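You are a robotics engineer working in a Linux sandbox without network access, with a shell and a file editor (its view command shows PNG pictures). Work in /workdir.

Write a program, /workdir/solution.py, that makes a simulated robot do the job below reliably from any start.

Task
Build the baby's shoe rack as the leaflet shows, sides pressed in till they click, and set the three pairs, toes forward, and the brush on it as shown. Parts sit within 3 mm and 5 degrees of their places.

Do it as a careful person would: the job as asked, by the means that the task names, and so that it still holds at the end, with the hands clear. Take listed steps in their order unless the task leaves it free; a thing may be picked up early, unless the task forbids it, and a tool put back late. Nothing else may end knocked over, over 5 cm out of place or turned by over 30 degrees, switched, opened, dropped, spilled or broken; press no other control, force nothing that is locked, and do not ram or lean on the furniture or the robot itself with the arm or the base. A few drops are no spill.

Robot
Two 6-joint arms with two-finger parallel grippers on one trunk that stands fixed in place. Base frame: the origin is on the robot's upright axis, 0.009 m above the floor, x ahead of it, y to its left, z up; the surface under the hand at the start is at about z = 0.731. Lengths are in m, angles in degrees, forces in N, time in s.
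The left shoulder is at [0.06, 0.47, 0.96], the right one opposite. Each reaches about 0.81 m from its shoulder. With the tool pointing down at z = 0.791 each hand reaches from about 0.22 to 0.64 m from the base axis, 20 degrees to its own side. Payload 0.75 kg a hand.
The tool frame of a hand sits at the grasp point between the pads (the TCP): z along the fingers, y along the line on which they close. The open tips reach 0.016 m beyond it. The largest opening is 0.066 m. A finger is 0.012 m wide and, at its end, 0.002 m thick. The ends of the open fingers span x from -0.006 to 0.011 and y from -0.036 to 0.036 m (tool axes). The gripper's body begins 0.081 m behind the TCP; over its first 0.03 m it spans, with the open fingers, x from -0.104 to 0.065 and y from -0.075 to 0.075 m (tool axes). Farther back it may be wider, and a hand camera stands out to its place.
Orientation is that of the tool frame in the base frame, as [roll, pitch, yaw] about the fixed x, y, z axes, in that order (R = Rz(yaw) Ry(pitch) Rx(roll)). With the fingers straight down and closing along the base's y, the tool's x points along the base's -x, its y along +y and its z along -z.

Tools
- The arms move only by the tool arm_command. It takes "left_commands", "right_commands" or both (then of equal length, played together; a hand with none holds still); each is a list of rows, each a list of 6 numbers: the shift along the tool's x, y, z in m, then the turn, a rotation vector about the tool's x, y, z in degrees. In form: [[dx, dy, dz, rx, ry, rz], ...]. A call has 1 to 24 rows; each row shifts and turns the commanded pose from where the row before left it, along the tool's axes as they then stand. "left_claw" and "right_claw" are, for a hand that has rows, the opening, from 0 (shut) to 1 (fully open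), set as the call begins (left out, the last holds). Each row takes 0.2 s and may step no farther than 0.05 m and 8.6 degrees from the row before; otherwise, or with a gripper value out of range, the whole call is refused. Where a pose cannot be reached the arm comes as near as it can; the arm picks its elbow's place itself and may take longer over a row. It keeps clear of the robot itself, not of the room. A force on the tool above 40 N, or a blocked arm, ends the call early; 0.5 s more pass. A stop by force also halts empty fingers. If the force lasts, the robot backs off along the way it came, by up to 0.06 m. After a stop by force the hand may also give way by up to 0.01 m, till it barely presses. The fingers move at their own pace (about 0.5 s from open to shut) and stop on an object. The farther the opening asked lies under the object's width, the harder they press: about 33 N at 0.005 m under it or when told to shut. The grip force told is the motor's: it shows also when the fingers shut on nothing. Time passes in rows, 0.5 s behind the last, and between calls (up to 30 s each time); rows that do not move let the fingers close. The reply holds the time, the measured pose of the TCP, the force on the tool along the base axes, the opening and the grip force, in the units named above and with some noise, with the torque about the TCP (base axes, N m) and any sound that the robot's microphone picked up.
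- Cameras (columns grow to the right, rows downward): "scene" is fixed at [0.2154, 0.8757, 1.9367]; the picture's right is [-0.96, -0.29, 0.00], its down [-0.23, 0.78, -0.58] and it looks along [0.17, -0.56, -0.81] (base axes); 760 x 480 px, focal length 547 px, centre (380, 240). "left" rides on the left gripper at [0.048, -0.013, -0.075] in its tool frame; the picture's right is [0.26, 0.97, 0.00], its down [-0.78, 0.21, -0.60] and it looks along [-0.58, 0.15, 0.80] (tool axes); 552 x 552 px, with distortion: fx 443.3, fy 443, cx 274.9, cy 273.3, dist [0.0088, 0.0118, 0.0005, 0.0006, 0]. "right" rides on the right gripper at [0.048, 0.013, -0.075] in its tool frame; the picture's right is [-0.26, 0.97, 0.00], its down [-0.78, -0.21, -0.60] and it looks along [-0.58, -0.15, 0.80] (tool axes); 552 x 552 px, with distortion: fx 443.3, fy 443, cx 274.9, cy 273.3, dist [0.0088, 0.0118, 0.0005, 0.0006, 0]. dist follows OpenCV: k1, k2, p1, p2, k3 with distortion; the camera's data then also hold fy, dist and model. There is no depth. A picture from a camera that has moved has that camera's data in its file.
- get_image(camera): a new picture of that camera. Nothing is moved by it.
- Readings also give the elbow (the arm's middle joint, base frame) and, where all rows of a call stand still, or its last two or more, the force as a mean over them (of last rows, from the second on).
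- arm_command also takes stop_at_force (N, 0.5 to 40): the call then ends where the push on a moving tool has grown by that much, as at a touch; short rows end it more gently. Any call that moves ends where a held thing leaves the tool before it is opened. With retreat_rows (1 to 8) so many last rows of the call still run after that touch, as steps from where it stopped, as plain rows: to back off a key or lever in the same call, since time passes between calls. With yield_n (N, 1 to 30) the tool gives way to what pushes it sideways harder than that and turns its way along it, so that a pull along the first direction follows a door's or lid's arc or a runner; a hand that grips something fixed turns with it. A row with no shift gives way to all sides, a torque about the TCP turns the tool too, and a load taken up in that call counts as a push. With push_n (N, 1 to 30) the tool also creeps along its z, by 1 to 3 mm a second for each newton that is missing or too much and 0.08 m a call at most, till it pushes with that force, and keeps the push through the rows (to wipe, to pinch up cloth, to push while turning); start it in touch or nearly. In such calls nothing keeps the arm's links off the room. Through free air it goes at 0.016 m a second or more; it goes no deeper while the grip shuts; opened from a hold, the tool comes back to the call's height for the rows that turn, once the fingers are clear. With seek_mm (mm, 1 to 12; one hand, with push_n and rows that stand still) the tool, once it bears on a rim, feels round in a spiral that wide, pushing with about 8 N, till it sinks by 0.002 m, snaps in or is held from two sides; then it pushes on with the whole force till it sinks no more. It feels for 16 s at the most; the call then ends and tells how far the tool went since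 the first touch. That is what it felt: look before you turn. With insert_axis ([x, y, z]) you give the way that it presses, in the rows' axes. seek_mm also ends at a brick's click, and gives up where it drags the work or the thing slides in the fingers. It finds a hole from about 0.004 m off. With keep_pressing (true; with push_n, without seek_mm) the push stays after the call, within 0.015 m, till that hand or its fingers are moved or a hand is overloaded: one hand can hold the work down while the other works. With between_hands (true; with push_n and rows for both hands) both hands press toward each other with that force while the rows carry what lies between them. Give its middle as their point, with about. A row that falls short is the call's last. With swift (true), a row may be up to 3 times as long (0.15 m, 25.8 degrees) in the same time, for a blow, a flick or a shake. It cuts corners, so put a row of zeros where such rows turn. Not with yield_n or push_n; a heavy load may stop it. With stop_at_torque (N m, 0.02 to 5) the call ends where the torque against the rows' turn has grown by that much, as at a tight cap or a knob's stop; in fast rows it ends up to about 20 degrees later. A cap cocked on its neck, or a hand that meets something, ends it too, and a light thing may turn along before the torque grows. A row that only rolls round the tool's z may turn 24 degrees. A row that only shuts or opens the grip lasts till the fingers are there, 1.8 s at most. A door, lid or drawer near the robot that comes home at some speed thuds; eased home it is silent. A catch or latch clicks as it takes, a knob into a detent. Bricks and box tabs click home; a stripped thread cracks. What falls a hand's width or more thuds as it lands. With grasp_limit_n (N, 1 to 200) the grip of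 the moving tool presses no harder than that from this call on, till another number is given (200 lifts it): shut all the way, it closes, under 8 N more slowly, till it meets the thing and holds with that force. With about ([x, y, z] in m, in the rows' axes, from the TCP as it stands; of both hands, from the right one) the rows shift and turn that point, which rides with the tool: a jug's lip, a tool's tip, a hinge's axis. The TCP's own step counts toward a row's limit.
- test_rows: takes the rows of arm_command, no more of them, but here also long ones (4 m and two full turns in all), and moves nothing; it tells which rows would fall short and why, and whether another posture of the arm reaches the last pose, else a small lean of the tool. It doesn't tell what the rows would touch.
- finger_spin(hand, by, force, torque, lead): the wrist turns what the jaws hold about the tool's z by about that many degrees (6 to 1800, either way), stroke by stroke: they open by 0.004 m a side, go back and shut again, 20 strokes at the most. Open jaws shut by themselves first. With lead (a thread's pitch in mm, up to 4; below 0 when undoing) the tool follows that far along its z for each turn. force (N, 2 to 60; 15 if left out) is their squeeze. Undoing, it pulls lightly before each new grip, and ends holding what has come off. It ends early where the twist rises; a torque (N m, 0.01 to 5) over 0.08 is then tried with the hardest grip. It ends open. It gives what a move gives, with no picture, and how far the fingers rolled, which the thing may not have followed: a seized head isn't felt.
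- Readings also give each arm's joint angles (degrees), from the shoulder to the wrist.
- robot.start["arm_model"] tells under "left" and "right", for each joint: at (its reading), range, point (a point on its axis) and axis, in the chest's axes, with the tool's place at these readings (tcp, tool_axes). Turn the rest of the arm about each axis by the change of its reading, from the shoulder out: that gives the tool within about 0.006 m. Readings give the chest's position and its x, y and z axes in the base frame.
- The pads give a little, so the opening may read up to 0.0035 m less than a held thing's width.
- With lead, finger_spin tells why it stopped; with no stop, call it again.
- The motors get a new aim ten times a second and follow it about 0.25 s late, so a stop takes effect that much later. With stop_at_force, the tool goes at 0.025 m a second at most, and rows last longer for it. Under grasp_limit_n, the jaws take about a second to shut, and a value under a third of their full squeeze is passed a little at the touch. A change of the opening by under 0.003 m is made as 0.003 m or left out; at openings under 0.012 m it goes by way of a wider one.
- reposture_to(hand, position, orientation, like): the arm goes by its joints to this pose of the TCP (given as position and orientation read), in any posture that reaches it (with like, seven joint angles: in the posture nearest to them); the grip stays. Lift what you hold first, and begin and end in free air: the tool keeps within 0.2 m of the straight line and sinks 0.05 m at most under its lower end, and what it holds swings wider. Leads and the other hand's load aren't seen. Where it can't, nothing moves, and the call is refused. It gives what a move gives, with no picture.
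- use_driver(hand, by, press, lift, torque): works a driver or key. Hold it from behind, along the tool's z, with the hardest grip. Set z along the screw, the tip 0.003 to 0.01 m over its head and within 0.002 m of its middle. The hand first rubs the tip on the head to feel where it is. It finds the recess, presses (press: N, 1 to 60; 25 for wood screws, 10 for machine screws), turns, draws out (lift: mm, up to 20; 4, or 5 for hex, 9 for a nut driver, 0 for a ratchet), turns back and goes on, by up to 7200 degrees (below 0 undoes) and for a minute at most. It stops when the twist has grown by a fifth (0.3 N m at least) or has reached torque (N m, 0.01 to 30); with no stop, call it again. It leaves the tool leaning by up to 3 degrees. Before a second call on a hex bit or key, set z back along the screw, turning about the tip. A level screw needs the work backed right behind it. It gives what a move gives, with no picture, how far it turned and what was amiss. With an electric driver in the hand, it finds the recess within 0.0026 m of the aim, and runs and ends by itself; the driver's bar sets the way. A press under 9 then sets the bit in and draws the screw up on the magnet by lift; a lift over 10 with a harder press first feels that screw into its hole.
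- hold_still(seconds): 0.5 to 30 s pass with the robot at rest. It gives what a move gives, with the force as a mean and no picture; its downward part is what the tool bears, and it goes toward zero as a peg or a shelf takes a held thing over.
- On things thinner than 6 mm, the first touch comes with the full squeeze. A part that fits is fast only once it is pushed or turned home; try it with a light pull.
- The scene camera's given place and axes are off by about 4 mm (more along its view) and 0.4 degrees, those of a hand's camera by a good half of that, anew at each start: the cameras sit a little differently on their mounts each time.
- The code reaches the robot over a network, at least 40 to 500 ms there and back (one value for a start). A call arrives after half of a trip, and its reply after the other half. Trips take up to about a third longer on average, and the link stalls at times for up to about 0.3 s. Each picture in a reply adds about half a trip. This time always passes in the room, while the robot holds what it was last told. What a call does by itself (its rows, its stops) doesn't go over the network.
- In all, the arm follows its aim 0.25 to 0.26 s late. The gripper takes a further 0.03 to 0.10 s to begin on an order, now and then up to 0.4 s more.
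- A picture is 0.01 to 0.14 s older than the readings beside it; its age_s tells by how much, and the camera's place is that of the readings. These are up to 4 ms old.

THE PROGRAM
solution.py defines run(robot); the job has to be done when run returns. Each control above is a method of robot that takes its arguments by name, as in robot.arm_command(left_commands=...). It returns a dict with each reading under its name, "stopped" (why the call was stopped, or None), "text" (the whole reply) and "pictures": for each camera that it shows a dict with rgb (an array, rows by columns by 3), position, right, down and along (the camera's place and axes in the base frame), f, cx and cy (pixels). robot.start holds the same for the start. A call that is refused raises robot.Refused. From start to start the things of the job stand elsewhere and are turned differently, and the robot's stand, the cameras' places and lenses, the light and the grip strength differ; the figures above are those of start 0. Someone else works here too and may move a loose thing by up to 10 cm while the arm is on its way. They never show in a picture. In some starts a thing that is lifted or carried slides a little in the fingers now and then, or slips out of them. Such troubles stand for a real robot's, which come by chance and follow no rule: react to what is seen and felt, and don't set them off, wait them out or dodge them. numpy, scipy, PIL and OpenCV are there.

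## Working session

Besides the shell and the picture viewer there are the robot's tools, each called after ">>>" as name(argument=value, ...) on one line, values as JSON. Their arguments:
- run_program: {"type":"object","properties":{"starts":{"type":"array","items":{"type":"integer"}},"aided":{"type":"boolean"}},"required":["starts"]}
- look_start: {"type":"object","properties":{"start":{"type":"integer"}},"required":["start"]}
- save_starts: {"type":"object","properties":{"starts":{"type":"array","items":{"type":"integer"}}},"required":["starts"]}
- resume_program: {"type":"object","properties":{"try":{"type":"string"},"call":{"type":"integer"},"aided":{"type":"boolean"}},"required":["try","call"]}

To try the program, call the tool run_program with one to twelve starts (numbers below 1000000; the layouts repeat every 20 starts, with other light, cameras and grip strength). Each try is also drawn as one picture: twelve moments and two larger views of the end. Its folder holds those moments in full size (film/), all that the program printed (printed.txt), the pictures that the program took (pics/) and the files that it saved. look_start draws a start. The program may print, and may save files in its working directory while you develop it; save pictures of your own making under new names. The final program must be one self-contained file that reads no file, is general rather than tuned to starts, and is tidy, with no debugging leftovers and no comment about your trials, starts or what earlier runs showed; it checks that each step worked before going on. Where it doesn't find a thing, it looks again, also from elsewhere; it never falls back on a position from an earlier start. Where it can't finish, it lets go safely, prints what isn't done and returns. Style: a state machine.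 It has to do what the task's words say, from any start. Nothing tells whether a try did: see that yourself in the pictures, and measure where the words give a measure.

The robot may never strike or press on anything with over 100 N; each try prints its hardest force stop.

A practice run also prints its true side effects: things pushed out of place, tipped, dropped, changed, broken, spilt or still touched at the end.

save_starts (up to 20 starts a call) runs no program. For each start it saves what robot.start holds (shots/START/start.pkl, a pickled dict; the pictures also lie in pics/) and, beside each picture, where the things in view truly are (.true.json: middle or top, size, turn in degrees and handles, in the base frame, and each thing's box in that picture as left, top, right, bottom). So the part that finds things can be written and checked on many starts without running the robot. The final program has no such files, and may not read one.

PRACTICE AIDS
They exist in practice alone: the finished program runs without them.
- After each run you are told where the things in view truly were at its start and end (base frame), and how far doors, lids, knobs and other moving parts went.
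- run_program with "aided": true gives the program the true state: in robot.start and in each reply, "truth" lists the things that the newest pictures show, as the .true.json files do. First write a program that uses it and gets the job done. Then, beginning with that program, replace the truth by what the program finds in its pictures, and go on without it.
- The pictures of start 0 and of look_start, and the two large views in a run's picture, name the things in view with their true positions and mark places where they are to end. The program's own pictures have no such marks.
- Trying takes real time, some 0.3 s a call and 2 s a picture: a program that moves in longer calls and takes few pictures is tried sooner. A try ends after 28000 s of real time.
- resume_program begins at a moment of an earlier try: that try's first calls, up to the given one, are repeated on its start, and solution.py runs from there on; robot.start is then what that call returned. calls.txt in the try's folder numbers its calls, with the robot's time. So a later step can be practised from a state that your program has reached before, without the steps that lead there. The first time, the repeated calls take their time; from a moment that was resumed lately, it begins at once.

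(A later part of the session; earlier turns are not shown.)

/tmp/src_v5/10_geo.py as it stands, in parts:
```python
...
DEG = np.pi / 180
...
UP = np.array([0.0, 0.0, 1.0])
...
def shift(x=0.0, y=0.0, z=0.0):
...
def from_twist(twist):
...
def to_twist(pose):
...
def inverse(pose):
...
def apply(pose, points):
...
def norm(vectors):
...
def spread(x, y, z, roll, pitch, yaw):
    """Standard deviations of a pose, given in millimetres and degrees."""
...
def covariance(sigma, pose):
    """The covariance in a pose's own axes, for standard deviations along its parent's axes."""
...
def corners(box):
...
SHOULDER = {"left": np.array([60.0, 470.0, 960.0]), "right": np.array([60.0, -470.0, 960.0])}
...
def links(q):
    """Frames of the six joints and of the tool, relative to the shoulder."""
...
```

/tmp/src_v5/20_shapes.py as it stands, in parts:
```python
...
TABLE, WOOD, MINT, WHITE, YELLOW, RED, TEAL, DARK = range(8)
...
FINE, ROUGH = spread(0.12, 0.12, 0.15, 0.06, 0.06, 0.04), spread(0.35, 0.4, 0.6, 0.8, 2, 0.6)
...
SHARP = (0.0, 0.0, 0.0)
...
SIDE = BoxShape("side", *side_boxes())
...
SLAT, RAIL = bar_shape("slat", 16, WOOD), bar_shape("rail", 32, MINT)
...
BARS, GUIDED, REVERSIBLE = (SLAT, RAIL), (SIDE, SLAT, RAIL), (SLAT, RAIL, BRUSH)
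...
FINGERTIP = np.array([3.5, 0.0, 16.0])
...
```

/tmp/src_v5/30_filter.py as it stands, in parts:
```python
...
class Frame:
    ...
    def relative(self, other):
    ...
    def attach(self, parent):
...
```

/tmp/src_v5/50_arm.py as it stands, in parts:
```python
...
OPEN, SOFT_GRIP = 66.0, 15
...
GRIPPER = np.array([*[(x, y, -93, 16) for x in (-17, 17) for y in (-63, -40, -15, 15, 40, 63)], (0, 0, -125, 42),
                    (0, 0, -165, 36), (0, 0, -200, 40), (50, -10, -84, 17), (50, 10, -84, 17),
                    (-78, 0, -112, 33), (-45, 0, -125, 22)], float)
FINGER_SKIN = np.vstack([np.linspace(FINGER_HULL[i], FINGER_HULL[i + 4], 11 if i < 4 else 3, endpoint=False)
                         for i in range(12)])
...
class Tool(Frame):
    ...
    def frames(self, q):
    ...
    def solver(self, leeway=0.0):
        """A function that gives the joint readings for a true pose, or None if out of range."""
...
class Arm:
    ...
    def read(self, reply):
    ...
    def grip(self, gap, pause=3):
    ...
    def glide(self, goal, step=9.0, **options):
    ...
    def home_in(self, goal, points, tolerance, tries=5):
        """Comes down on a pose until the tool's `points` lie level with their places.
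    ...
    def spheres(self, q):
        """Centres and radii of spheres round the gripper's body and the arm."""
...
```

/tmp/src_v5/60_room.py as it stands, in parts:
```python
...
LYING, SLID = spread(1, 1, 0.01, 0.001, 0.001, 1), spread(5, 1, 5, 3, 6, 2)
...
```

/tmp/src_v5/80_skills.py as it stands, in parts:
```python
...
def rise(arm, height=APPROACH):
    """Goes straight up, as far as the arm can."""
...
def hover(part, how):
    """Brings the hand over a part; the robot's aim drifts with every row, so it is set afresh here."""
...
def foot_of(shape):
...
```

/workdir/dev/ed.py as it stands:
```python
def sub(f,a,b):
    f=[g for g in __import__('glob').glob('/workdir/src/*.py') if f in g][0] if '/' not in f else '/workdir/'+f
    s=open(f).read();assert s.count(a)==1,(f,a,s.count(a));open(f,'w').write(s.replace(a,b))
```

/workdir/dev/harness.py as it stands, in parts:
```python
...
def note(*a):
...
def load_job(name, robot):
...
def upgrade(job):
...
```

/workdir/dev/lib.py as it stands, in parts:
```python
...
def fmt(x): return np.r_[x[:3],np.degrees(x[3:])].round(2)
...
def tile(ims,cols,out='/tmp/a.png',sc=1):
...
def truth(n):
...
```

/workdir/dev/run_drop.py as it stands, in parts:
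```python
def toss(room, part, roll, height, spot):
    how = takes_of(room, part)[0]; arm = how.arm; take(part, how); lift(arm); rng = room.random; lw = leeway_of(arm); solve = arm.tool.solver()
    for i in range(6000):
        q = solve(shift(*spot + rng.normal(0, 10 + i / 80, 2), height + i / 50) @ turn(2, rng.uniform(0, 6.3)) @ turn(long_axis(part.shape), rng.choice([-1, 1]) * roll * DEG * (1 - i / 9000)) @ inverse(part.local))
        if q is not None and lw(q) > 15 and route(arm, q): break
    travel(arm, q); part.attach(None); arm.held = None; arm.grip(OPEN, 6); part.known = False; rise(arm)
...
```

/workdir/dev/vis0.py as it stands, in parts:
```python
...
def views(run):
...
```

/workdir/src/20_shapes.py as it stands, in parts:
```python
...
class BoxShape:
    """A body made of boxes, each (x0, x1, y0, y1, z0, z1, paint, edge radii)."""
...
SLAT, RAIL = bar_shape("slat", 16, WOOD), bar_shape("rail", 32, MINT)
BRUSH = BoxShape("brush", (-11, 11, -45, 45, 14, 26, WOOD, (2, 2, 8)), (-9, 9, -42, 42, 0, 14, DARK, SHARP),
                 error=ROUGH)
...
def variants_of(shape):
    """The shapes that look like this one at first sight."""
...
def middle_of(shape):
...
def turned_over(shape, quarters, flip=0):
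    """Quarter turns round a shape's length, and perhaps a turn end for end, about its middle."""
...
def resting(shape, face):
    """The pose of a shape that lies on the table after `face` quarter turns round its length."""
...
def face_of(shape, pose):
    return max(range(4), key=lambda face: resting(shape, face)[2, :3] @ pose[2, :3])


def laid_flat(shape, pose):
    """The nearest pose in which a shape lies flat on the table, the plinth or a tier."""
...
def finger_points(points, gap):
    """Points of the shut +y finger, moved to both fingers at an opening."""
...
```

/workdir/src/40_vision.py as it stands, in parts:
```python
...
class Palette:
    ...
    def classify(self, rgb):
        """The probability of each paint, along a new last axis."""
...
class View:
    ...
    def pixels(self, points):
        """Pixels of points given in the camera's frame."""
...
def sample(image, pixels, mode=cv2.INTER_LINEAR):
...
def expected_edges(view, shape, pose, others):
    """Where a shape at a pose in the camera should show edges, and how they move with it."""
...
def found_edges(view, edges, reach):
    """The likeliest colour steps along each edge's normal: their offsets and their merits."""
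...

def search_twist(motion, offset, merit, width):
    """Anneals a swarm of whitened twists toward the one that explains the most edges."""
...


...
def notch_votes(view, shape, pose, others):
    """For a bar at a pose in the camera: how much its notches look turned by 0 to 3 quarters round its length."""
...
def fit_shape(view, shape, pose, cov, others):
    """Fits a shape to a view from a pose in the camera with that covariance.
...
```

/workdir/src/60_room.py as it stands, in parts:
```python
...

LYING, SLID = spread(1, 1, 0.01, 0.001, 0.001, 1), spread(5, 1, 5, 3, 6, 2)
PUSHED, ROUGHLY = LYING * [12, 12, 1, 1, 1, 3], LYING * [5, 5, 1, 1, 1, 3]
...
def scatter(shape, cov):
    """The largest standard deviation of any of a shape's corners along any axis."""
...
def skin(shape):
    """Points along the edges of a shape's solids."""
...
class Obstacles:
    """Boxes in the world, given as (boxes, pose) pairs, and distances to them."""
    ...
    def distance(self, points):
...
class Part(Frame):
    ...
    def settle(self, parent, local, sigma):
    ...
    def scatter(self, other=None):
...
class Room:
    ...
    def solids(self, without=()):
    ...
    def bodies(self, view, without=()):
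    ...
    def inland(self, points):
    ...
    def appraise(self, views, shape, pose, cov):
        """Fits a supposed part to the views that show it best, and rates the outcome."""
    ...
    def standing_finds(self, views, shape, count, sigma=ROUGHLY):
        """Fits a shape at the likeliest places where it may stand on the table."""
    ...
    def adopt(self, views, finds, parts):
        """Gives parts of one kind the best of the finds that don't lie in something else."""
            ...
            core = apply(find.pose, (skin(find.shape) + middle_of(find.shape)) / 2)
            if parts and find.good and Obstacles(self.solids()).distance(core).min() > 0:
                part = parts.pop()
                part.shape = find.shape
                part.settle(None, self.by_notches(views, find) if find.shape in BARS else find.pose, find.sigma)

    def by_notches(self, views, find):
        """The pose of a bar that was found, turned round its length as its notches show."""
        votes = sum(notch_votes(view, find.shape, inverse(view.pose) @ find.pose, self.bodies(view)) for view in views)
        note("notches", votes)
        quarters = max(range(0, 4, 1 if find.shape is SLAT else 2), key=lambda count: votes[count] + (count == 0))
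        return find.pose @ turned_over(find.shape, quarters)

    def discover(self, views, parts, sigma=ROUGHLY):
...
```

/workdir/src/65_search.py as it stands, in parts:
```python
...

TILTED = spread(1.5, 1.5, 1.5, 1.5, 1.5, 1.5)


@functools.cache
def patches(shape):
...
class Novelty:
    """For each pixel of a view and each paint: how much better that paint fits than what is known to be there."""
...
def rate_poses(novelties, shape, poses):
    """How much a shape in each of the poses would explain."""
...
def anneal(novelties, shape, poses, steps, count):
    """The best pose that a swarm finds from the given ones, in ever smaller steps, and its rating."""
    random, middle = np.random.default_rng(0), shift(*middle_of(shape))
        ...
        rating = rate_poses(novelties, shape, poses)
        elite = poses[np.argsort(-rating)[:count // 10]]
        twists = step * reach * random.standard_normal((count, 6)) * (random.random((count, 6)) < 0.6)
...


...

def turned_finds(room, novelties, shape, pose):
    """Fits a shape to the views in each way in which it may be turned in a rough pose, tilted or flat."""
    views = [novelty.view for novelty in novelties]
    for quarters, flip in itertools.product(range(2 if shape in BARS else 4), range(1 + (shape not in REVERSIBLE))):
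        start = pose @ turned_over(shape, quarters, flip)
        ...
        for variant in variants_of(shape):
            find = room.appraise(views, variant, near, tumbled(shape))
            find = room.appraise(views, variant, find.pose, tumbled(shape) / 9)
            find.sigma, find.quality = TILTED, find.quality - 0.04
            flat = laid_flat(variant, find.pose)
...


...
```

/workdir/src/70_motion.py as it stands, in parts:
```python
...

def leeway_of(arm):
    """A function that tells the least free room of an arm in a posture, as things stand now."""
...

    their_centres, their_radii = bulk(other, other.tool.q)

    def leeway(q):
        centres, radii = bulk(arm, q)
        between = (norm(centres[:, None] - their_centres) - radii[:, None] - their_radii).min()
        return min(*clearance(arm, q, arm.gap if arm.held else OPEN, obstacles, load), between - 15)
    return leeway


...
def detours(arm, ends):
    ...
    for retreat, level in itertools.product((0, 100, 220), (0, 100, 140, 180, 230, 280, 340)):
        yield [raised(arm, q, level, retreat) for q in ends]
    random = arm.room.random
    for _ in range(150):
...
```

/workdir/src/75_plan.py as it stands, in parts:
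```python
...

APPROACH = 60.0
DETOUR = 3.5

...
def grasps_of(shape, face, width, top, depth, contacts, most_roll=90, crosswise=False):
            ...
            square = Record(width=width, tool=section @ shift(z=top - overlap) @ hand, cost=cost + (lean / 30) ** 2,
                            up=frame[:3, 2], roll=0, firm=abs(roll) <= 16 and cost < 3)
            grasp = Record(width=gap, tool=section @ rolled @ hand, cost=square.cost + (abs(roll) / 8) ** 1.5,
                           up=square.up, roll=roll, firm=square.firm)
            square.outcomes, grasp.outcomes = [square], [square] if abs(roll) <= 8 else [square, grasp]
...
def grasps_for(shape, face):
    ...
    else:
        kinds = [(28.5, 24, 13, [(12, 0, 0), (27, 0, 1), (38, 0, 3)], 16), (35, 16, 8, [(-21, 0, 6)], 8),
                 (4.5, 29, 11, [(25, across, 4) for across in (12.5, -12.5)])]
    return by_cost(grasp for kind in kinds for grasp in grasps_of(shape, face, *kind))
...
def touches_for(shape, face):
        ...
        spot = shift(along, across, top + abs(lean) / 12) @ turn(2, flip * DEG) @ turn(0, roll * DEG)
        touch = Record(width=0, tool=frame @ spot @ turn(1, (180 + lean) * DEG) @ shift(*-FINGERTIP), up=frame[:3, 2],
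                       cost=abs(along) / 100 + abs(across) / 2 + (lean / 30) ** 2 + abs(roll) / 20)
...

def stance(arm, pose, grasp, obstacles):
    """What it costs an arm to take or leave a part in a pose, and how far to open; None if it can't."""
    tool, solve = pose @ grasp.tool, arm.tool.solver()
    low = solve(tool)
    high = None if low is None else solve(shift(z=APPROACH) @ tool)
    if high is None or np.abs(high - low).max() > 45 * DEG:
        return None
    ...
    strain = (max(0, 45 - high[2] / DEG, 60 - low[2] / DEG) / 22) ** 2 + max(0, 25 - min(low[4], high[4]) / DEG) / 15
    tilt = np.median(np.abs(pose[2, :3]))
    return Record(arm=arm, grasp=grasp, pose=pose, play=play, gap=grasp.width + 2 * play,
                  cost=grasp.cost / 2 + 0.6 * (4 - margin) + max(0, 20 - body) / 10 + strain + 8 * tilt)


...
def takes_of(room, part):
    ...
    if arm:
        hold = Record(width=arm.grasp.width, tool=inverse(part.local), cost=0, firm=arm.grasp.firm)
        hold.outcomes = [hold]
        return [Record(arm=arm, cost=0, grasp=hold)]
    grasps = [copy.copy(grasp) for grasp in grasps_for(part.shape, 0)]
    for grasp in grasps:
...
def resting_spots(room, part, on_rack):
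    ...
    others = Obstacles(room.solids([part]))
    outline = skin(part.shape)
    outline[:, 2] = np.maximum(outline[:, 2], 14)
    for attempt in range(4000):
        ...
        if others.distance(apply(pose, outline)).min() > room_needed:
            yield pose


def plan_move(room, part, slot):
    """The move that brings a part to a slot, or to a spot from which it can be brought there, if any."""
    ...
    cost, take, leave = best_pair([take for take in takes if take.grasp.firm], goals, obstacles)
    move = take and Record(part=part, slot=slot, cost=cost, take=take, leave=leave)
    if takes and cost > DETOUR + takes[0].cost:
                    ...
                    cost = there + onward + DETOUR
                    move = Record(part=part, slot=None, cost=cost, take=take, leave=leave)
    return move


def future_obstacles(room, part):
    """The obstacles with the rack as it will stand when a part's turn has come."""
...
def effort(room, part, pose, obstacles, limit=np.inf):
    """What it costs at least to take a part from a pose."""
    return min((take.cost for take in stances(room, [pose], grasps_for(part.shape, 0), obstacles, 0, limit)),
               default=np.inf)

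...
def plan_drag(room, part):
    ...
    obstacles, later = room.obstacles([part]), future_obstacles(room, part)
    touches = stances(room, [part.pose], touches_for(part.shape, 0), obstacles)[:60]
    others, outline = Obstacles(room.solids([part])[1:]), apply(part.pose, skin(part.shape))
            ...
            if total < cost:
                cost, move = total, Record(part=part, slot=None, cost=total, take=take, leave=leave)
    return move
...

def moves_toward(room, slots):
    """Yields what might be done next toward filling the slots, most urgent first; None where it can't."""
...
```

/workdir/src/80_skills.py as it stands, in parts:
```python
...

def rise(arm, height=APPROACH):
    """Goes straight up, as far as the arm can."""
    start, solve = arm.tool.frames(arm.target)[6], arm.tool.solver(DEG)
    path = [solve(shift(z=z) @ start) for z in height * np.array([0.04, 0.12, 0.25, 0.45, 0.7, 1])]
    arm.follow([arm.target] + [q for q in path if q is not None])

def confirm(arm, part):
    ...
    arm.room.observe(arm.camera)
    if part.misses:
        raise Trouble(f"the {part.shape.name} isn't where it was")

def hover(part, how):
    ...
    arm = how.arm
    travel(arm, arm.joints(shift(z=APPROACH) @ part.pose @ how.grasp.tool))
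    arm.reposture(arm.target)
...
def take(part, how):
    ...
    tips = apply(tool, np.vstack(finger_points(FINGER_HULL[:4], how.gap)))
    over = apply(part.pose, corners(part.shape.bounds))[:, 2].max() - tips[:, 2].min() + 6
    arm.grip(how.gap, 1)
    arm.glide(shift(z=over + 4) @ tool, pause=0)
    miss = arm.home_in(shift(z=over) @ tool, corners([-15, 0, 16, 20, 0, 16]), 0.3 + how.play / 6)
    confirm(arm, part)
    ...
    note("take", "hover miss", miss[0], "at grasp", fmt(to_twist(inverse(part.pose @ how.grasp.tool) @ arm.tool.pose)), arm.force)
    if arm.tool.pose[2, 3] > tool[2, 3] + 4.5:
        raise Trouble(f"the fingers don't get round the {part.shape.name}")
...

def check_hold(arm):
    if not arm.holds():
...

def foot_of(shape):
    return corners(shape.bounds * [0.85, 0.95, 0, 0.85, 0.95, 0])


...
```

View /tmp/a.png

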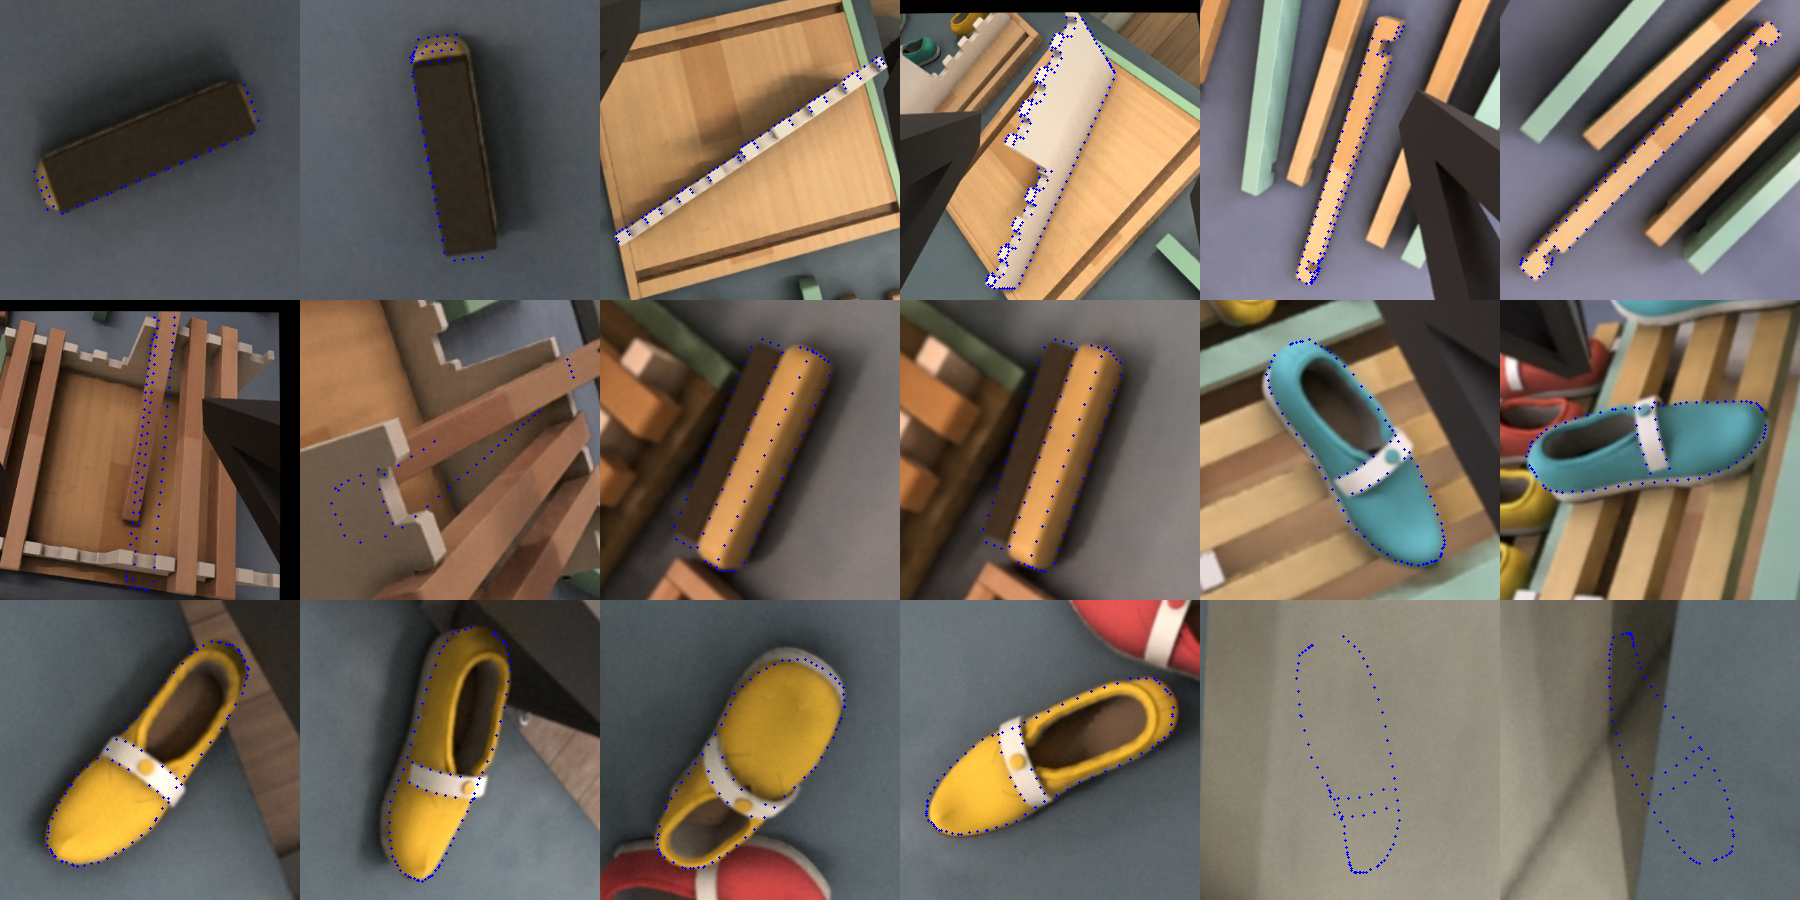

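```bash
cd /workdir/dev; python3 - <<'E'
from lib import *
import lib;lib.note=lambda *a:None
J=[]
for c in (100,114):
    job=load_job(f'/tmp/cases/{c}.pkl',None);upgrade(job);R=job.room;P=R.parts[job.lost];P.known=False
    relocate(R,job.views,P);P.known=False;J.append((job,R,P.pose))
    v=job.views[-1];px=v.pixels(apply(inverse(v.pose)@P.pose,np.array([[0,0,5.]])));c=sample(v.rgb,px);print(c,v.camera.palette.classify(c).round(2))
for paint in (DARK,WOOD):
  for w,l in ((9,42),(9,40),(9,38),(10,40),(8,40)):
    S=BoxShape("brush", (-11, 11, -45, 45, 14, 26, WOOD, (2, 2, 8)), (-w, w, -l, l, 0, 14, paint, SHARP),error=ROUGH);s=''
    for job,R,T in J:
        T=laid_flat(S,T);f=R.appraise(job.views,S,T,covariance(.6*ROUGHLY,T));c=apply(inverse(R.base.pose)@f.pose,middle_of(S))-np.array(job.truth[0]['centre'])*1e3
        s+=' | q %.2f s %.2f'%(f.quality,f.share)+str(c.round(1))+str(fmt(to_twist(inverse(T)@f.pose))[3:].round())
    print(paint,w,l,s)
E
```

```text
[[52 48 43]] [[0.2  0.02 0.   0.02 0.   0.   0.   0.75]]
[[35 29 24]] [[0.06 0.   0.01 0.   0.   0.   0.   0.93]]
7 9 42  | q 0.43 s 0.75[ 2.4  2.6 -0.1][0. 2. 0.] | q 0.42 s 0.92[-1.   0.5  0.9][-0. -4.  0.]
7 9 40  | q 0.53 s 0.88[ 2.4  2.7 -0.3][ 0.  2. -0.] | q 0.45 s 0.99[-0.9  0.9  0.9][ 1. -4. -0.]
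7 9 38  | q 0.44 s 0.79[2.5 2.7 0.1][-0.  2. -0.] | q 0.42 s 0.91[-1.   0.8  1. ][ 1. -4.  0.]
7 10 40  | q 0.67 s 0.92[ 2.7  2.6 -0.5][ 0. -1. -0.] | q 0.44 s 0.98[-1.   1.2  0.7][ 1. -3.  0.]
7 8 40  | q 0.52 s 0.89[ 2.   2.9 -0.2][0. 6. 0.] | q 0.45 s 0.96[-0.9  0.7  1.2][ 1. -4.  0.]
1 9 42  | q 0.36 s 0.81[2.5 2.7 0.1][-0.  2. -0.] | q 0.52 s 0.83[-1.2  0.7  1.2][ 1. -5. -0.]
1 9 40  | q 0.37 s 0.86[ 2.4  2.7 -0.2][-0.  2. -0.] | q 0.55 s 0.94[-0.9  0.8  1.1][ 1. -5. -0.]
1 9 38  | q 0.33 s 0.79[ 2.4  2.7 -0. ][-0.  2. -0.] | q 0.52 s 0.84[-1.1  0.7  1.2][ 1. -5. -0.]
1 10 40  | q 0.41 s 0.88[ 2.7  2.5 -0.3][-0. -0. -0.] | q 0.50 s 0.93[-1.   0.9  1. ][ 1. -5. -0.]
1 8 40  | q 0.36 s 0.86[ 2.1  2.9 -0.1][-0.  5.  0.] | q 0.57 s 0.93[-0.9  0.7  1.3][ 1. -5. -0.]
```

```bash
cd /workdir/dev; python3 - <<'E'
from ed import sub
sub('20_shapes','(-9, 9, -42, 42, 0, 14, DARK, SHARP)','(-10, 10, -40, 40, 0, 14, DARK, SHARP)')
sub('60_room','''                part.shape = find.shape
                part.settle(None, self.by_notches(views, find) if find.shape in BARS else find.pose, find.sigma)

    def by_notches(self, views, find):
        """The pose of a bar that was found, turned round its length as its notches show."""
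        votes = sum(notch_votes(view, find.shape, inverse(view.pose) @ find.pose, self.bodies(view)) for view in views)
        note("notches", votes)
        quarters = max(range(0, 4, 1 if find.shape is SLAT else 2), key=lambda count: votes[count] + (count == 0))
        return find.pose @ turned_over(find.shape, quarters)
''','''                part.shape = shape = find.shape
                pose = find.pose if find.sigma is TILTED else laid_flat(shape, find.pose)
                part.settle(None, self.by_notches(views, shape, pose) if shape in BARS else pose, find.sigma)

    def by_notches(self, views, shape, pose):
        """The pose of a bar, turned round its length as its notches show."""
        votes = sum(notch_votes(view, shape, inverse(view.pose) @ pose, self.bodies(view)) for view in views)
        note("notches", votes)
        quarters = max(range(0, 4, 1 if shape is SLAT else 2), key=lambda count: votes[count] + (count == 0))
        return pose @ turned_over(shape, quarters)
''')
sub('65_search','''TILTED = spread(1.5, 1.5, 1.5, 1.5, 1.5, 1.5)


''','')
sub('60_room','''LYING, SLID = spread(1, 1, 0.01, 0.001, 0.001, 1), spread(5, 1, 5, 3, 6, 2)''','''LYING, TILTED, SLID = spread(1, 1, 0.01, 0.001, 0.001, 1), spread(*[1.5] * 6), spread(5, 1, 5, 3, 6, 2)''')
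from lib import *
job=load_job('/tmp/cases/112.pkl',None);upgrade(job);R=job.room;P=R.parts[job.lost];P.known=False;S=SLAT
N=[Novelty(R,v) for v in job.views];pose=rough_pose(R,N,S)
d=lambda p:(apply(inverse(R.base.pose)@p,middle_of(S)).round(1),(Rotation.from_matrix((inverse(R.base.pose)@p)[:3,:3]).as_euler('ZYX')/DEG).round(1))
print(d(pose));F=sorted(turned_finds(R,N,S,pose),key=lambda f:-f.quality);f=F[0];print(d(f.pose),f.share,f.quality)
for i in range(3):
    f=R.appraise(job.views,S,f.pose,tumbled(S)*np.diag([4,1,1,1,1,1]));print(d(f.pose),f.share,f.quality)
ims=[];mid=f.pose[:3,3]
for v in sorted(job.views,key=lambda v:-sample(v.clear,v.pixels(apply(inverse(v.pose)@f.pose,skin(S))),0).mean()**2/norm(v.pose[:3,3]-mid))[:4]:
    ft=fit_shape(v,S,inverse(v.pose)@f.pose,tumbled(S)/100,R.bodies(v));e=ft.edges;print(ft.share,ft.count,ft.quality);px=v.pixels(apply(inverse(v.pose)@f.pose,skin(S))).clip(0,552);w=np.ptp(px,axis=0).max()+30;o=(px.max(0)+px.min(0))/2-w/2;k=400/w
    im=cv2.warpAffine(v.rgb[:,:,::-1],np.c_[np.eye(2)*k,-o*k],(400,400))
    for p,h in zip(e.pixel,ft.hit): cv2.circle(im,tuple(np.int32((p-o)*k+.5).tolist()),1,(255,0,0) if h else (0,0,255),-1)
    ims.append(im)
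tile(ims,4)
E
```

```text
rough slat [410.242  68.706  76.341] 1.3185918
(array([393.4,  63. , 808.9]), array([  95. ,  -18.1, -127.3]))
(array([392.1,  60. , 814.5]), array([ 93.8, -20.2, 179.6])) 0.5692883895131086 0.2765683844762374
(array([390.4,  67.8, 816.5]), array([  93.3,  -21.3, -173.5])) 0.5927272727272728 0.35908850912478424
(array([390.4,  67.9, 816.5]), array([  93.3,  -21.4, -173.7])) 0.563265306122449 0.3443958408894033
(array([390.4,  67.9, 816.2]), array([  93.3,  -21.6, -173.8])) 0.5708502024291497 0.3463326827506363
0.5 18.5 0.16976754794405677
0.48333333333333334 15.0 0.25741584021084224
0.5 28.0 0.3780782506944598
0.5 8.5 0.12153316033151101
```

View /tmp/a.png

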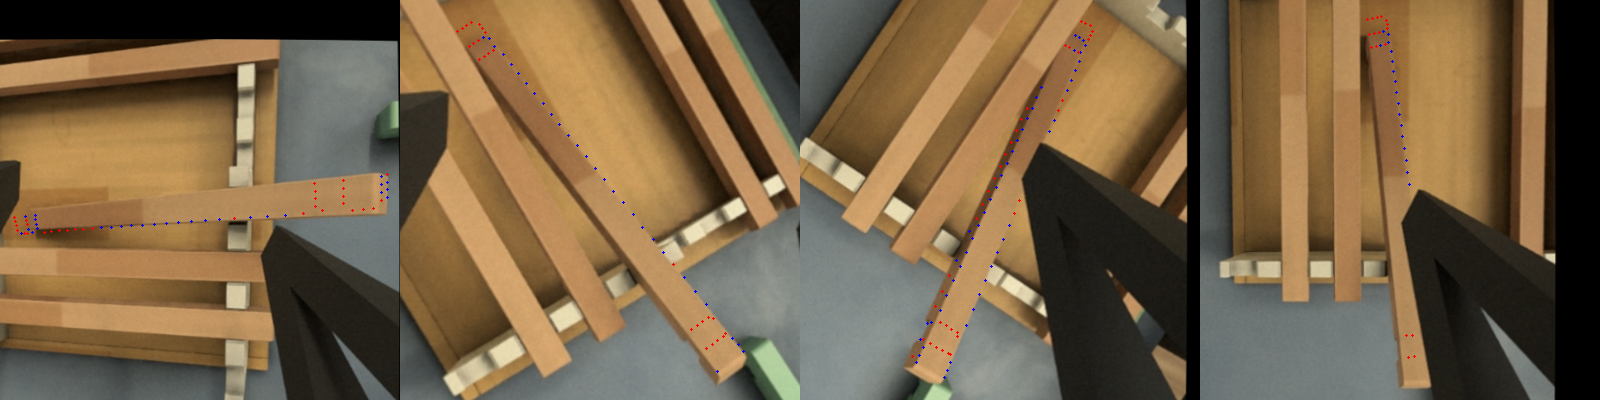

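```bash
cd /workdir/dev; python3 - <<'E'
from ed import sub
sub('65_search','''def turned_finds(''','''def fit_jointly(room, views, shape, pose):
    """The pose near a rough one at which a shape's edges fit those in all of the views at once."""
    for scale in (2, 1.2, 0.6):
        root = scale * np.sqrt(tumbled(shape))
        edges = {view: expected_edges(view, shape, inverse(view.pose) @ pose, room.bodies(view)) for view in views}
        edges = {view: seen for view, seen in edges.items() if len(seen.pixel)}
        if edges:
            motion = np.vstack([seen.motion for seen in edges.values()]) @ root
            width = np.clip(np.percentile(norm(motion), 90), 4, 40)
            offset, merit = np.hstack([found_edges(view, seen, int(3 * width)) for view, seen in edges.items()])
            pose = pose @ from_twist(root @ search_twist(motion, offset, merit, width, 400))
    return pose


def turned_finds(''')
sub('40_vision','''def search_twist(motion, offset, merit, width):''','''def search_twist(motion, offset, merit, width, most=140):''')
sub('40_vision','''[:140]''','''[:most]''')
sub('65_search','''range(2 if shape in BARS else 4)''','''range(4)''')
sub('65_search','''            find = room.appraise(views, variant, near, tumbled(shape))
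            find = room.appraise(views, variant, find.pose, tumbled(shape) / 9)
''','''            find = room.appraise(views, variant, fit_jointly(room, views, variant, near), tumbled(shape) / 9)
''')
from lib import *
job=load_job('/tmp/cases/112.pkl',None);upgrade(job);R=job.room;P=R.parts[job.lost];P.known=False;S=SLAT
N=[Novelty(R,v) for v in job.views]
d=lambda p:(apply(inverse(R.base.pose)@p,middle_of(S)).round(1),(Rotation.from_matrix((inverse(R.base.pose)@p)[:3,:3]).as_euler('ZYX')/DEG).round(1))
for i in range(5):
    pose=rough_pose(R,N,S);t=time.time();F=sorted(turned_finds(R,N,S,pose),key=lambda f:-f.quality);f=F[0];print(*d(pose),*d(f.pose),round(f.share,2),round(f.quality,2),f.good,round(time.time()-t))
E
```

```text
rough slat [410.242  68.706  76.341] 1.3185918
[393.4  63.  808.9] [  95.   -18.1 -127.3] [390.6  69.9 813.9] [ 92.  -25.6 179. ] 0.78 0.42 True 1
rough slat [406.747  65.343  82.466] 1.3272629
[392.2  60.1 813.2] [  94.5  -16.8 -148.2] [392.7  66.2 823.5] [ 93.5 -15.2 178. ] 0.63 0.31 False 1
rough slat [410.62   65.988  89.547] 1.301574
[394.9  59.6 821. ] [  96.7   -9.6 -136.7] [390.7  66.1 825.5] [  96.1  -11.4 -161.3] 0.5 0.26 False 1
rough slat [415.398  68.554  78.468] 1.3333755
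[400.1  63.5 809.6] [  98.4  -19.5 -143.4] [390.6  69.7 814.2] [ 91.8 -25.6 -91.3] 0.83 0.39 True 1
rough slat [408.998  76.145  91.476] 1.2873404
[393.7  69.7 822.1] [  96.9   -7.5 -145.3] [397.5  64.7 845.6] [ 97.4  -0.  180. ] 0.42 0.21 False 1
```

```bash
cd /workdir/dev; python3 - <<'E'
from ed import sub
sub('65_search','''        elite = poses[np.argsort(-rating)[:count // 10]]''','''        elite = poses[np.argsort(0.005 * (poses @ middle)[:, 2, 3] - rating)[:count // 10]]''')
sub('65_search','''    """The best pose that a swarm finds from the given ones, in ever smaller steps, and its rating."""''','''    """The best pose that a swarm finds from the given ones, and its rating; things tend to lie low."""''')
s=open('../src/65_search.py').read()
s=s[:s.index('def turned_finds')]+'''def finds_near(room, views, shape, pose):
    """Fits a shape to the views from a rough pose, both freely and lying flat."""
    for variant in variants_of(shape):
        find = room.appraise(views, variant, fit_jointly(room, views, variant, pose), tumbled(shape) / 9)
        find.sigma, find.quality = TILTED, find.quality - 0.04
        flat = laid_flat(variant, find.pose)
        yield from (find, room.appraise(views, variant, flat, covariance(0.6 * ROUGHLY, flat)))


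def relocate(room, views, part):
    """Looks in the views for a part that may lie anywhere and anyhow."""
    shape, novelties = part.shape, [Novelty(room, view) for view in views]
    turns = [turned_over(shape, quarters, flip) for quarters in range(4) for flip in range(2 - (shape in REVERSIBLE))]

    def rated(find):
        find.quality += rate_poses(novelties, find.shape, find.pose[None])[0] / 4
        return find

    finds, pose = [rated(find) for find in room.standing_finds(views, shape, 3)], rough_pose(room, novelties, shape)
    if pose is not None:
        starts = [anneal(novelties, shape, pose[None] @ way, (4, 3, 2.5, 2, 1.5, 1, 0.7), 80)[0] for way in turns]
        for _ in range(3 if shape in BARS else 1):
            finds += [rated(find) for start in starts for find in finds_near(room, views, shape, start)]
            starts = max(finds, key=lambda find: find.quality).pose @ turns
    note("finds", *[f"({f.quality:.2f} {f.share:.2f} {f.sigma is TILTED})" for f in sorted(finds, key=lambda f: -f.quality)[:3]])
    room.adopt(views, finds, [part])
'''
open('../src/65_search.py','w').write(s)
from lib import *
job=load_job('/tmp/cases/112.pkl',None);upgrade(job);R=job.room;P=R.parts[job.lost];S=SLAT
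d=lambda p:(apply(inverse(R.base.pose)@p,middle_of(S)).round(1),(Rotation.from_matrix((inverse(R.base.pose)@p)[:3,:3]).as_euler('ZYX')/DEG).round(1))
for i in range(5):
    P.known=False;t=time.time();relocate(R,job.views,P);print('>>',P.known,*d(P.pose),round(time.time()-t))
E
python3 s4.py '/tmp/cases/1*.pkl' '/workdir/runs/029*/drop*.pkl' 2>&1 | grep '>>'
```

```text
rough slat [412.084  69.416  70.305] 1.2974169
finds (0.69 0.83 True) (0.67 0.82 True) (0.65 0.81 True)
>> False [388.6  17.9 829.6] [89.9  0.   0. ] 5
rough slat [412.569  70.273  72.843] 1.3352811
finds (0.75 0.96 True) (0.75 0.96 True) (0.69 0.83 True)
>> False [388.6  17.9 829.6] [89.9  0.   0. ] 5
rough slat [401.871  77.539  50.468] 1.2720479
finds (0.84 0.96 True) (0.84 0.96 True) (0.79 0.84 True)
>> False [388.6  17.9 829.6] [89.9  0.   0. ] 4
rough slat [408.098  73.538  86.011] 1.3061378
finds (0.75 0.95 True) (0.75 0.96 True) (0.66 0.82 True)
>> False [388.6  17.9 829.6] [89.9  0.   0. ] 4
rough slat [409.215  74.808  77.673] 1.30337
finds (0.75 0.96 True) (0.74 0.95 True) (0.68 0.78 True)
>> False [388.6  17.9 829.6] [89.9  0.   0. ] 4
>> ases/100 brush True [ 464. -340.  744.] -28 180 face 2 True true [0.461, -0.343, 0.744] -28.0 180 t 3
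>> ases/103 side True [400.  24. 811.] 100 0 face 0 True true None None None t 5
>> ases/104 slat True [513. 411. 746.] -96 90 face 3 True true [0.514, 0.408, 0.748] -97.0 90 t 3
>> ases/112 slat False [389.  18. 830.] 90 0 face 0 True true [0.419, 0.016, 0.83] 90.0 0 t 5
>> ases/114 brush True [547. -57. 743.] -73 90 face 1 True true [0.548, -0.058, 0.743] -73.0 90 t 3
>> ases/115 shoe True [412.  76. 854.] 108 0 face 0 True true [0.415, 0.075, 0.854] -73.0 0 t 5
>> drop0090 shoe True [ 230. -407.  761.] 113 0 face 0 True true [0.229, -0.408, 0.762] -67.0 0 t 5
>> drop0118 shoe True [ 539. -414.  761.] -131 0 face 0 True true [0.539, -0.414, 0.762] 49.0 0 t 5
>> drop0146 shoe False [ 411. -550.  885.] 111 113 face 0 True true [0.539, -0.414, 0.762] 49.0 0 t 2
```

```bash
cd /workdir/dev; python3 - <<'E'
from ed import sub
sub('60_room','''            if parts and find.good and Obstacles(self.solids()).distance(core).min() > 0:''','''            others = Obstacles(self.solids()[:1] + [(part.shape.boxes, part.pose) for part in self.parts if part.known])
            if parts and find.good and others.distance(core).min() > 0:''')

# ---- motion
sub('70_motion','''        yield [raised(arm, q, level, retreat) for q in ends]
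''','''        start, goal = (raised(arm, q, level, retreat) for q in ends)
        yield from ([ends[0], goal], [start, ends[1]], [start, goal])[0 if arm.held and level else 2:]
''')
sub('70_motion','''def leeway_of(arm):''','''def between(first, second):
    """The least room between two sets of spheres, each given as centres and radii."""
    return (norm(first[0][:, None] - second[0]) - first[1][:, None] - second[1]).min()


def leeway_of(arm):''')
sub('70_motion','''    their_centres, their_radii = bulk(other, other.tool.q)

    def leeway(q):
        centres, radii = bulk(arm, q)
        between = (norm(centres[:, None] - their_centres) - radii[:, None] - their_radii).min()
        return min(*clearance(arm, q, arm.gap if arm.held else OPEN, obstacles, load), between - 15)
    return leeway
''','''    theirs, gap = bulk(other, other.tool.q), arm.gap if arm.held else OPEN
    return lambda q: min(*clearance(arm, q, gap, obstacles, load), between(bulk(arm, q), theirs) - 15)
''')

# ---- plan
sub('75_plan','APPROACH = 60.0\nDETOUR = 3.5','APPROACH, STANDOFF = 60.0, 120.0\nDETOUR = 3.5\nMOST_SHIFTS = 6')
sub('75_plan','''                            up=frame[:3, 2], roll=0, firm=abs(roll) <= 16 and cost < 3)''','''                            face=face, roll=0, firm=abs(roll) <= 16 and cost < 3)''')
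sub('75_plan','''                           up=square.up, roll=roll, firm=square.firm)''','''                           face=face, roll=roll, firm=square.firm)''')
sub('75_plan','''shift(*-FINGERTIP), up=frame[:3, 2],''','''shift(*-FINGERTIP), face=face,''')
sub('75_plan','''    else:
        kinds = [(28.5,''','''    elif face % 2:
        kinds = [(19, 37, 21, [(-25, 4.5 * (face - 2), 0)], 8)]
    elif face:
        kinds = [(30, 28, 13, [(along, 0, 0) for along in (27, 38)], 8)]
    else:
        kinds = [(28.5,''')
sub('75_plan','''def stance(arm, pose, grasp, obstacles):
    """What it costs an arm to take or leave a part in a pose, and how far to open; None if it can't."""
    tool, solve = pose @ grasp.tool, arm.tool.solver()
    low = solve(tool)
    high = None if low is None else solve(shift(z=APPROACH) @ tool)
''','''def stance(arm, pose, grasp, obstacles, height=APPROACH):
    """What it costs an arm to take or leave a part in a pose, how far to open and the way off; None if it can't."""
    tool, solve = pose @ grasp.tool, arm.tool.solver()
    low, top = solve(tool), pose[:3, :3] @ grasp.up
    way = UP if top[2] > 0.98 else top
    high = None if low is None else solve(shift(*height * way) @ tool)
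''')
sub('75_plan','''    tilt = np.median(np.abs(pose[2, :3]))
    return Record(arm=arm, grasp=grasp, pose=pose, play=play, gap=grasp.width + 2 * play,
                  cost=grasp.cost / 2 + 0.6 * (4 - margin) + max(0, 20 - body) / 10 + strain + 8 * tilt)
''','''    return Record(arm=arm, grasp=grasp, pose=pose, play=play, gap=grasp.width + 2 * play, way=way, height=height, q=low,
                  cost=grasp.cost / 2 + 0.6 * (4 - margin) + max(0, 20 - body) / 10 + strain + 8 * norm(way - top))
''')
sub('75_plan','''face=face, roll=0,''','''face=face, up=frame[:3, 2], roll=0,''')
sub('75_plan','''face=face, roll=roll,''','''face=face, up=square.up, roll=roll,''')
sub('75_plan','''shift(*-FINGERTIP), face=face,''','''shift(*-FINGERTIP), up=frame[:3, 2],''')
sub('75_plan','''cost=0, firm=arm.grasp.firm)''','''cost=0, firm=arm.grasp.firm, up=arm.grasp.up)''')
sub('75_plan','''for grasp in grasps_for(part.shape, 0)]''','''for grasp in grasps_for(part.shape, part.face)]''')
sub('75_plan','''    outline = skin(part.shape)
    outline[:, 2]''','''    rest = resting(part.shape, part.face)
    outline = apply(rest, skin(part.shape))
    outline[:, 2]''')
sub('75_plan','''            yield pose
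''','''            yield pose @ rest
''')
sub('75_plan','''def plan_move(room, part, slot):''','''def move_of(kind, part, cost, take, leave, slot=None):
    return Record(kind=kind, part=part, cost=cost, take=take, leave=leave, slot=slot)


def plan_move(room, part, slot):''')
sub('75_plan','''Record(part=part, slot=slot, cost=cost, take=take, leave=leave)''','''move_of("carry", part, cost, take, leave, slot)''')
sub('75_plan','''                    move = Record(part=part, slot=None, cost=cost, take=take, leave=leave)
    return move


def future''','''                    move = move_of("carry", part, cost, take, leave)
    return move


def hand_skin(tool, gap):
    """Centres and radii of spheres round a hand."""
    fingers = np.vstack(finger_points(FINGER_SKIN[::2], gap))
    return apply(tool, np.vstack([GRIPPER[:, :3], fingers])), np.r_[GRIPPER[:, 3], np.full(len(fingers), 2)]


def arms_apart(*meeting):
    """The least room between the arms in two stances, truly and by their readings."""
    return min(between(*(how.arm.spheres(how.q) for how in meeting)),
               between(*(hand_skin(shift(*SHOULDER[how.arm.hand]) @ links(how.q)[6], how.gap) for how in meeting)))


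def meetings(room, part, giver, hold, grasp):
    """Yields (cost, giver's stance, taker's stance) for places over the table where the hands can meet."""
    obstacles, outline, random = room.obstacles([part]), skin(part.shape), room.random
    facing = Rotation.align_vectors([[0.3, -giver.sign, -1], [0.3, giver.sign, -1]],
                                    [hold.tool[:3, 2], grasp.tool[:3, 2]])[0]
    turns = Rotation.from_rotvec(random.normal(0, [0.2, 0.3, 0.5], (40, 3))) * facing
    for pose in stack_poses(random.uniform([300, -260, 70], [540, 260, 260], (40, 3)), turns):
        give = stance(giver, pose, hold, obstacles, STANDOFF)
        get = give and stance(room.other(giver), pose, grasp, obstacles, STANDOFF)
        points = apply(pose, outline)
        if get and obstacles.distance(points).min() > 30 and room.inland(points).mean() > 110 \\
                and arms_apart(give, get) > 16:
            yield give.cost + get.cost + pose[2, 3] / 150 + 2 * abs(give.way[2] - get.way[2]), give, get


def plan_hand_over(room, part):
    """The move that passes an overturned part to the other hand, which holds it a quarter turn nearer upright."""
    grasps = [grasp for face in ((1, 3) if part.face == 2 else (0,)) for grasp in grasps_for(part.shape, face)
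              if not grasp.roll and grasp.width > 5]
    pairs = sorted(itertools.product(takes_of(room, part)[:80], grasps), key=lambda pair: pair[0].cost + pair[1].cost / 2)
    pairs = ((take, grasp) for take, grasp in pairs
             if between(*(hand_skin(each.tool, each.width + 24) for each in (take.grasp.outcomes[0], grasp))) > 24)
    move = None
    for count, (take, grasp) in enumerate(itertools.islice(pairs, 300)):
        for cost, give, get in meetings(room, part, take.arm, take.grasp.outcomes[0], grasp):
            if not move or take.cost + cost < move.cost:
                move = move_of("hand_over", part, take.cost + cost, take, give)
                move.get = get
        if move and count > 40:
            break
    return move


def future''')
sub('75_plan','''grasps_for(part.shape, 0), obstacles, 0, limit)),
               default=np.inf)''','''grasps, obstacles, 0, limit)), default=np.inf)''')
sub('75_plan','''    return min((take.cost for take in stances(room, [pose], grasps,''','''    grasps = grasps_for(part.shape, part.face)
    return min((take.cost for take in stances(room, [pose], grasps,''')
sub('75_plan','''            move = Record(part=part, slot=None, cost=cost, take=take, leave=leave)''','''            move = move_of("carry", part, cost, take, leave)''')
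sub('75_plan','''touches_for(part.shape, 0)''','''touches_for(part.shape, part.face)''')
sub('75_plan','''Record(part=part, slot=None, cost=total, take=take, leave=leave)''','''move_of("drag", part, total, take, leave)''')
s=open('../src/75_plan.py').read()
s=s[:s.index('def moves_toward')]+'''def astray(room, part):
    """Whether a loose part is overturned, lies on something or is in the way of the rack."""
    return part.pose[2, 2] < 0.998 or part.pose[2, 3] > 9 or over_plinth(room, part)


def ways_to_free(room, part):
    """Yields what might be done for a part that can't be brought on from where it lies."""
    yield plan_parking(room, part)
    if not takes_of(room, part):
        outline = apply(part.pose, skin(part.shape))
        near = [other for other in room.pieces if other is not part and not other.slot and other.moves < MOST_SHIFTS
                and Obstacles([(other.shape.solids, other.pose)]).distance(outline).min() < 60]
        for other in near:
            if effort(room, part, part.pose, room.obstacles([part, other])) < np.inf:
                yield plan_parking(room, other)
        if part.shape in BARS:
            yield plan_drag(room, part)
        for other in near:
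            yield plan_parking(room, other)


def moves_toward(room, slots):
    """Yields what might be done next toward filling the slots, most urgent first; None where it can't."""
    loose = [part for part in room.pieces if not part.slot]
    due = [part for part in loose if any(slot.shape is part.shape for slot in slots)]
    middle = np.mean([part.home for part in due], 0)
    slots = sorted(slots, key=lambda slot: -norm((room.plinth.pose @ slot.poses[0])[:3, 3] - middle))
    held = [arm.held for arm in room.arms if arm.held]
    for part in held or sorted((part for part in loose if astray(room, part)), key=lambda part: -part.pose[2, 3]):
        here = part.relative(room.plinth)[0]
        if held and part.setbacks > 1:
            yield plan_parking(room, part)
        if part.face:
            yield plan_hand_over(room, part)
        for slot in sorted(slots, key=lambda slot: min(slot.error(here), 15)):
            if slot.shape is part.shape and not part.face:
                yield plan_move(room, part, slot)
        if held or part.moves < MOST_SHIFTS:
            yield from ways_to_free(room, part)
    if held:
        return
    for part in loose:
        if part.shape is not SIDE and part.moves < MOST_SHIFTS and gets_walled_in(room, part):
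            yield plan_parking(room, part)
    for slot in slots:
        moves = [plan_move(room, part, slot) for part in due if part.shape is slot.shape and not part.face]
        yield min(filter(None, moves), key=lambda move: move.cost, default=None)
    for part in due:
        if part.moves < MOST_SHIFTS:
            yield from ways_to_free(room, part)
'''
open('../src/75_plan.py','w').write(s)

# ---- skills
sub('80_skills','''def rise(arm, height=APPROACH):
    """Goes straight up, as far as the arm can."""
    start, solve = arm.tool.frames(arm.target)[6], arm.tool.solver(DEG)
    path = [solve(shift(z=z) @ start) for z in height * np.array([0.04, 0.12, 0.25, 0.45, 0.7, 1])]
''','''def rise(arm, height=APPROACH, way=UP):
    """Draws the hand off in a straight line, as far as the arm can."""
    start, solve = arm.tool.frames(arm.target)[6], arm.tool.solver(DEG)
    path = [solve(shift(*share * height * way) @ start) for share in (0.04, 0.12, 0.25, 0.45, 0.7, 1)]
''')
sub('80_skills','''    if part.misses:
        raise''','''    if part.misses or part.scatter(arm.tool) > 3:
        raise''')
sub('80_skills','''shift(z=APPROACH) @ part.pose @ how.grasp.tool))''','''shift(*how.height * how.way) @ part.pose @ how.grasp.tool))''')
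sub('80_skills','''    arm = how.arm
    hover(part, how)
    tool = part.pose @ how.grasp.tool
    arm.glide(shift(z=12)''','''    arm, tool = how.arm, part.pose @ how.grasp.tool
    arm.glide(shift(z=12)''')
sub('80_skills','''    arm = how.arm
    hover(part, how)
    tool = part.pose @ how.grasp.tool
    tips''','''    arm, tool = how.arm, part.pose @ how.grasp.tool
    tips''')
sub('80_skills','''    over = apply(part.pose, corners(part.shape.bounds))[:, 2].max() - tips[:, 2].min() + 6
    arm.grip(how.gap, 1)
    arm.glide(shift(z=over + 4) @ tool, pause=0)
    miss = arm.home_in(shift(z=over) @ tool,''','''    over = (apply(part.pose, corners(part.shape.bounds)) @ how.way).max() - (tips @ how.way).min() + 6
    arm.grip(how.gap, 1)
    arm.glide(shift(*(over + 4) * how.way) @ tool, pause=0)
    miss = arm.home_in(shift(*over * how.way) @ tool,''')
sub('80_skills','''    if arm.tool.pose[2, 3] > tool[2, 3] + 4.5:''','''    if (arm.tool.pose - tool)[:3, 3] @ how.way > 4.5:''')
sub('80_skills','''def check_hold(arm):''','''def pass_on(part, give, get):
    """Takes a part out of the other hand, which draws off; if that fails, the empty hand draws off instead."""
    keeper, leaver = give, get
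    get.gap = min(get.grasp.width + 22, OPEN)
    try:
        take(part, get)
        keeper, leaver = get, give
    finally:
        part.attach(keeper.arm.tool)
        part.face, leaver.arm.held = keeper.arm.grasp.face, None
        leaver.arm.grip(leaver.grasp.width + 22, 4)
        rise(leaver.arm, STANDOFF, leaver.way)


def check_hold(arm):''')
sub('80_skills','''def foot_of(shape):
    return corners(shape.bounds * [0.85, 0.95, 0, 0.85, 0.95, 0])
''','''def foot_of(shape):
    return corners(shape.bounds * [0.85, 0.95, 0, 0.85, 0.95, 0])
''')
E
```

```text
(no output)
```

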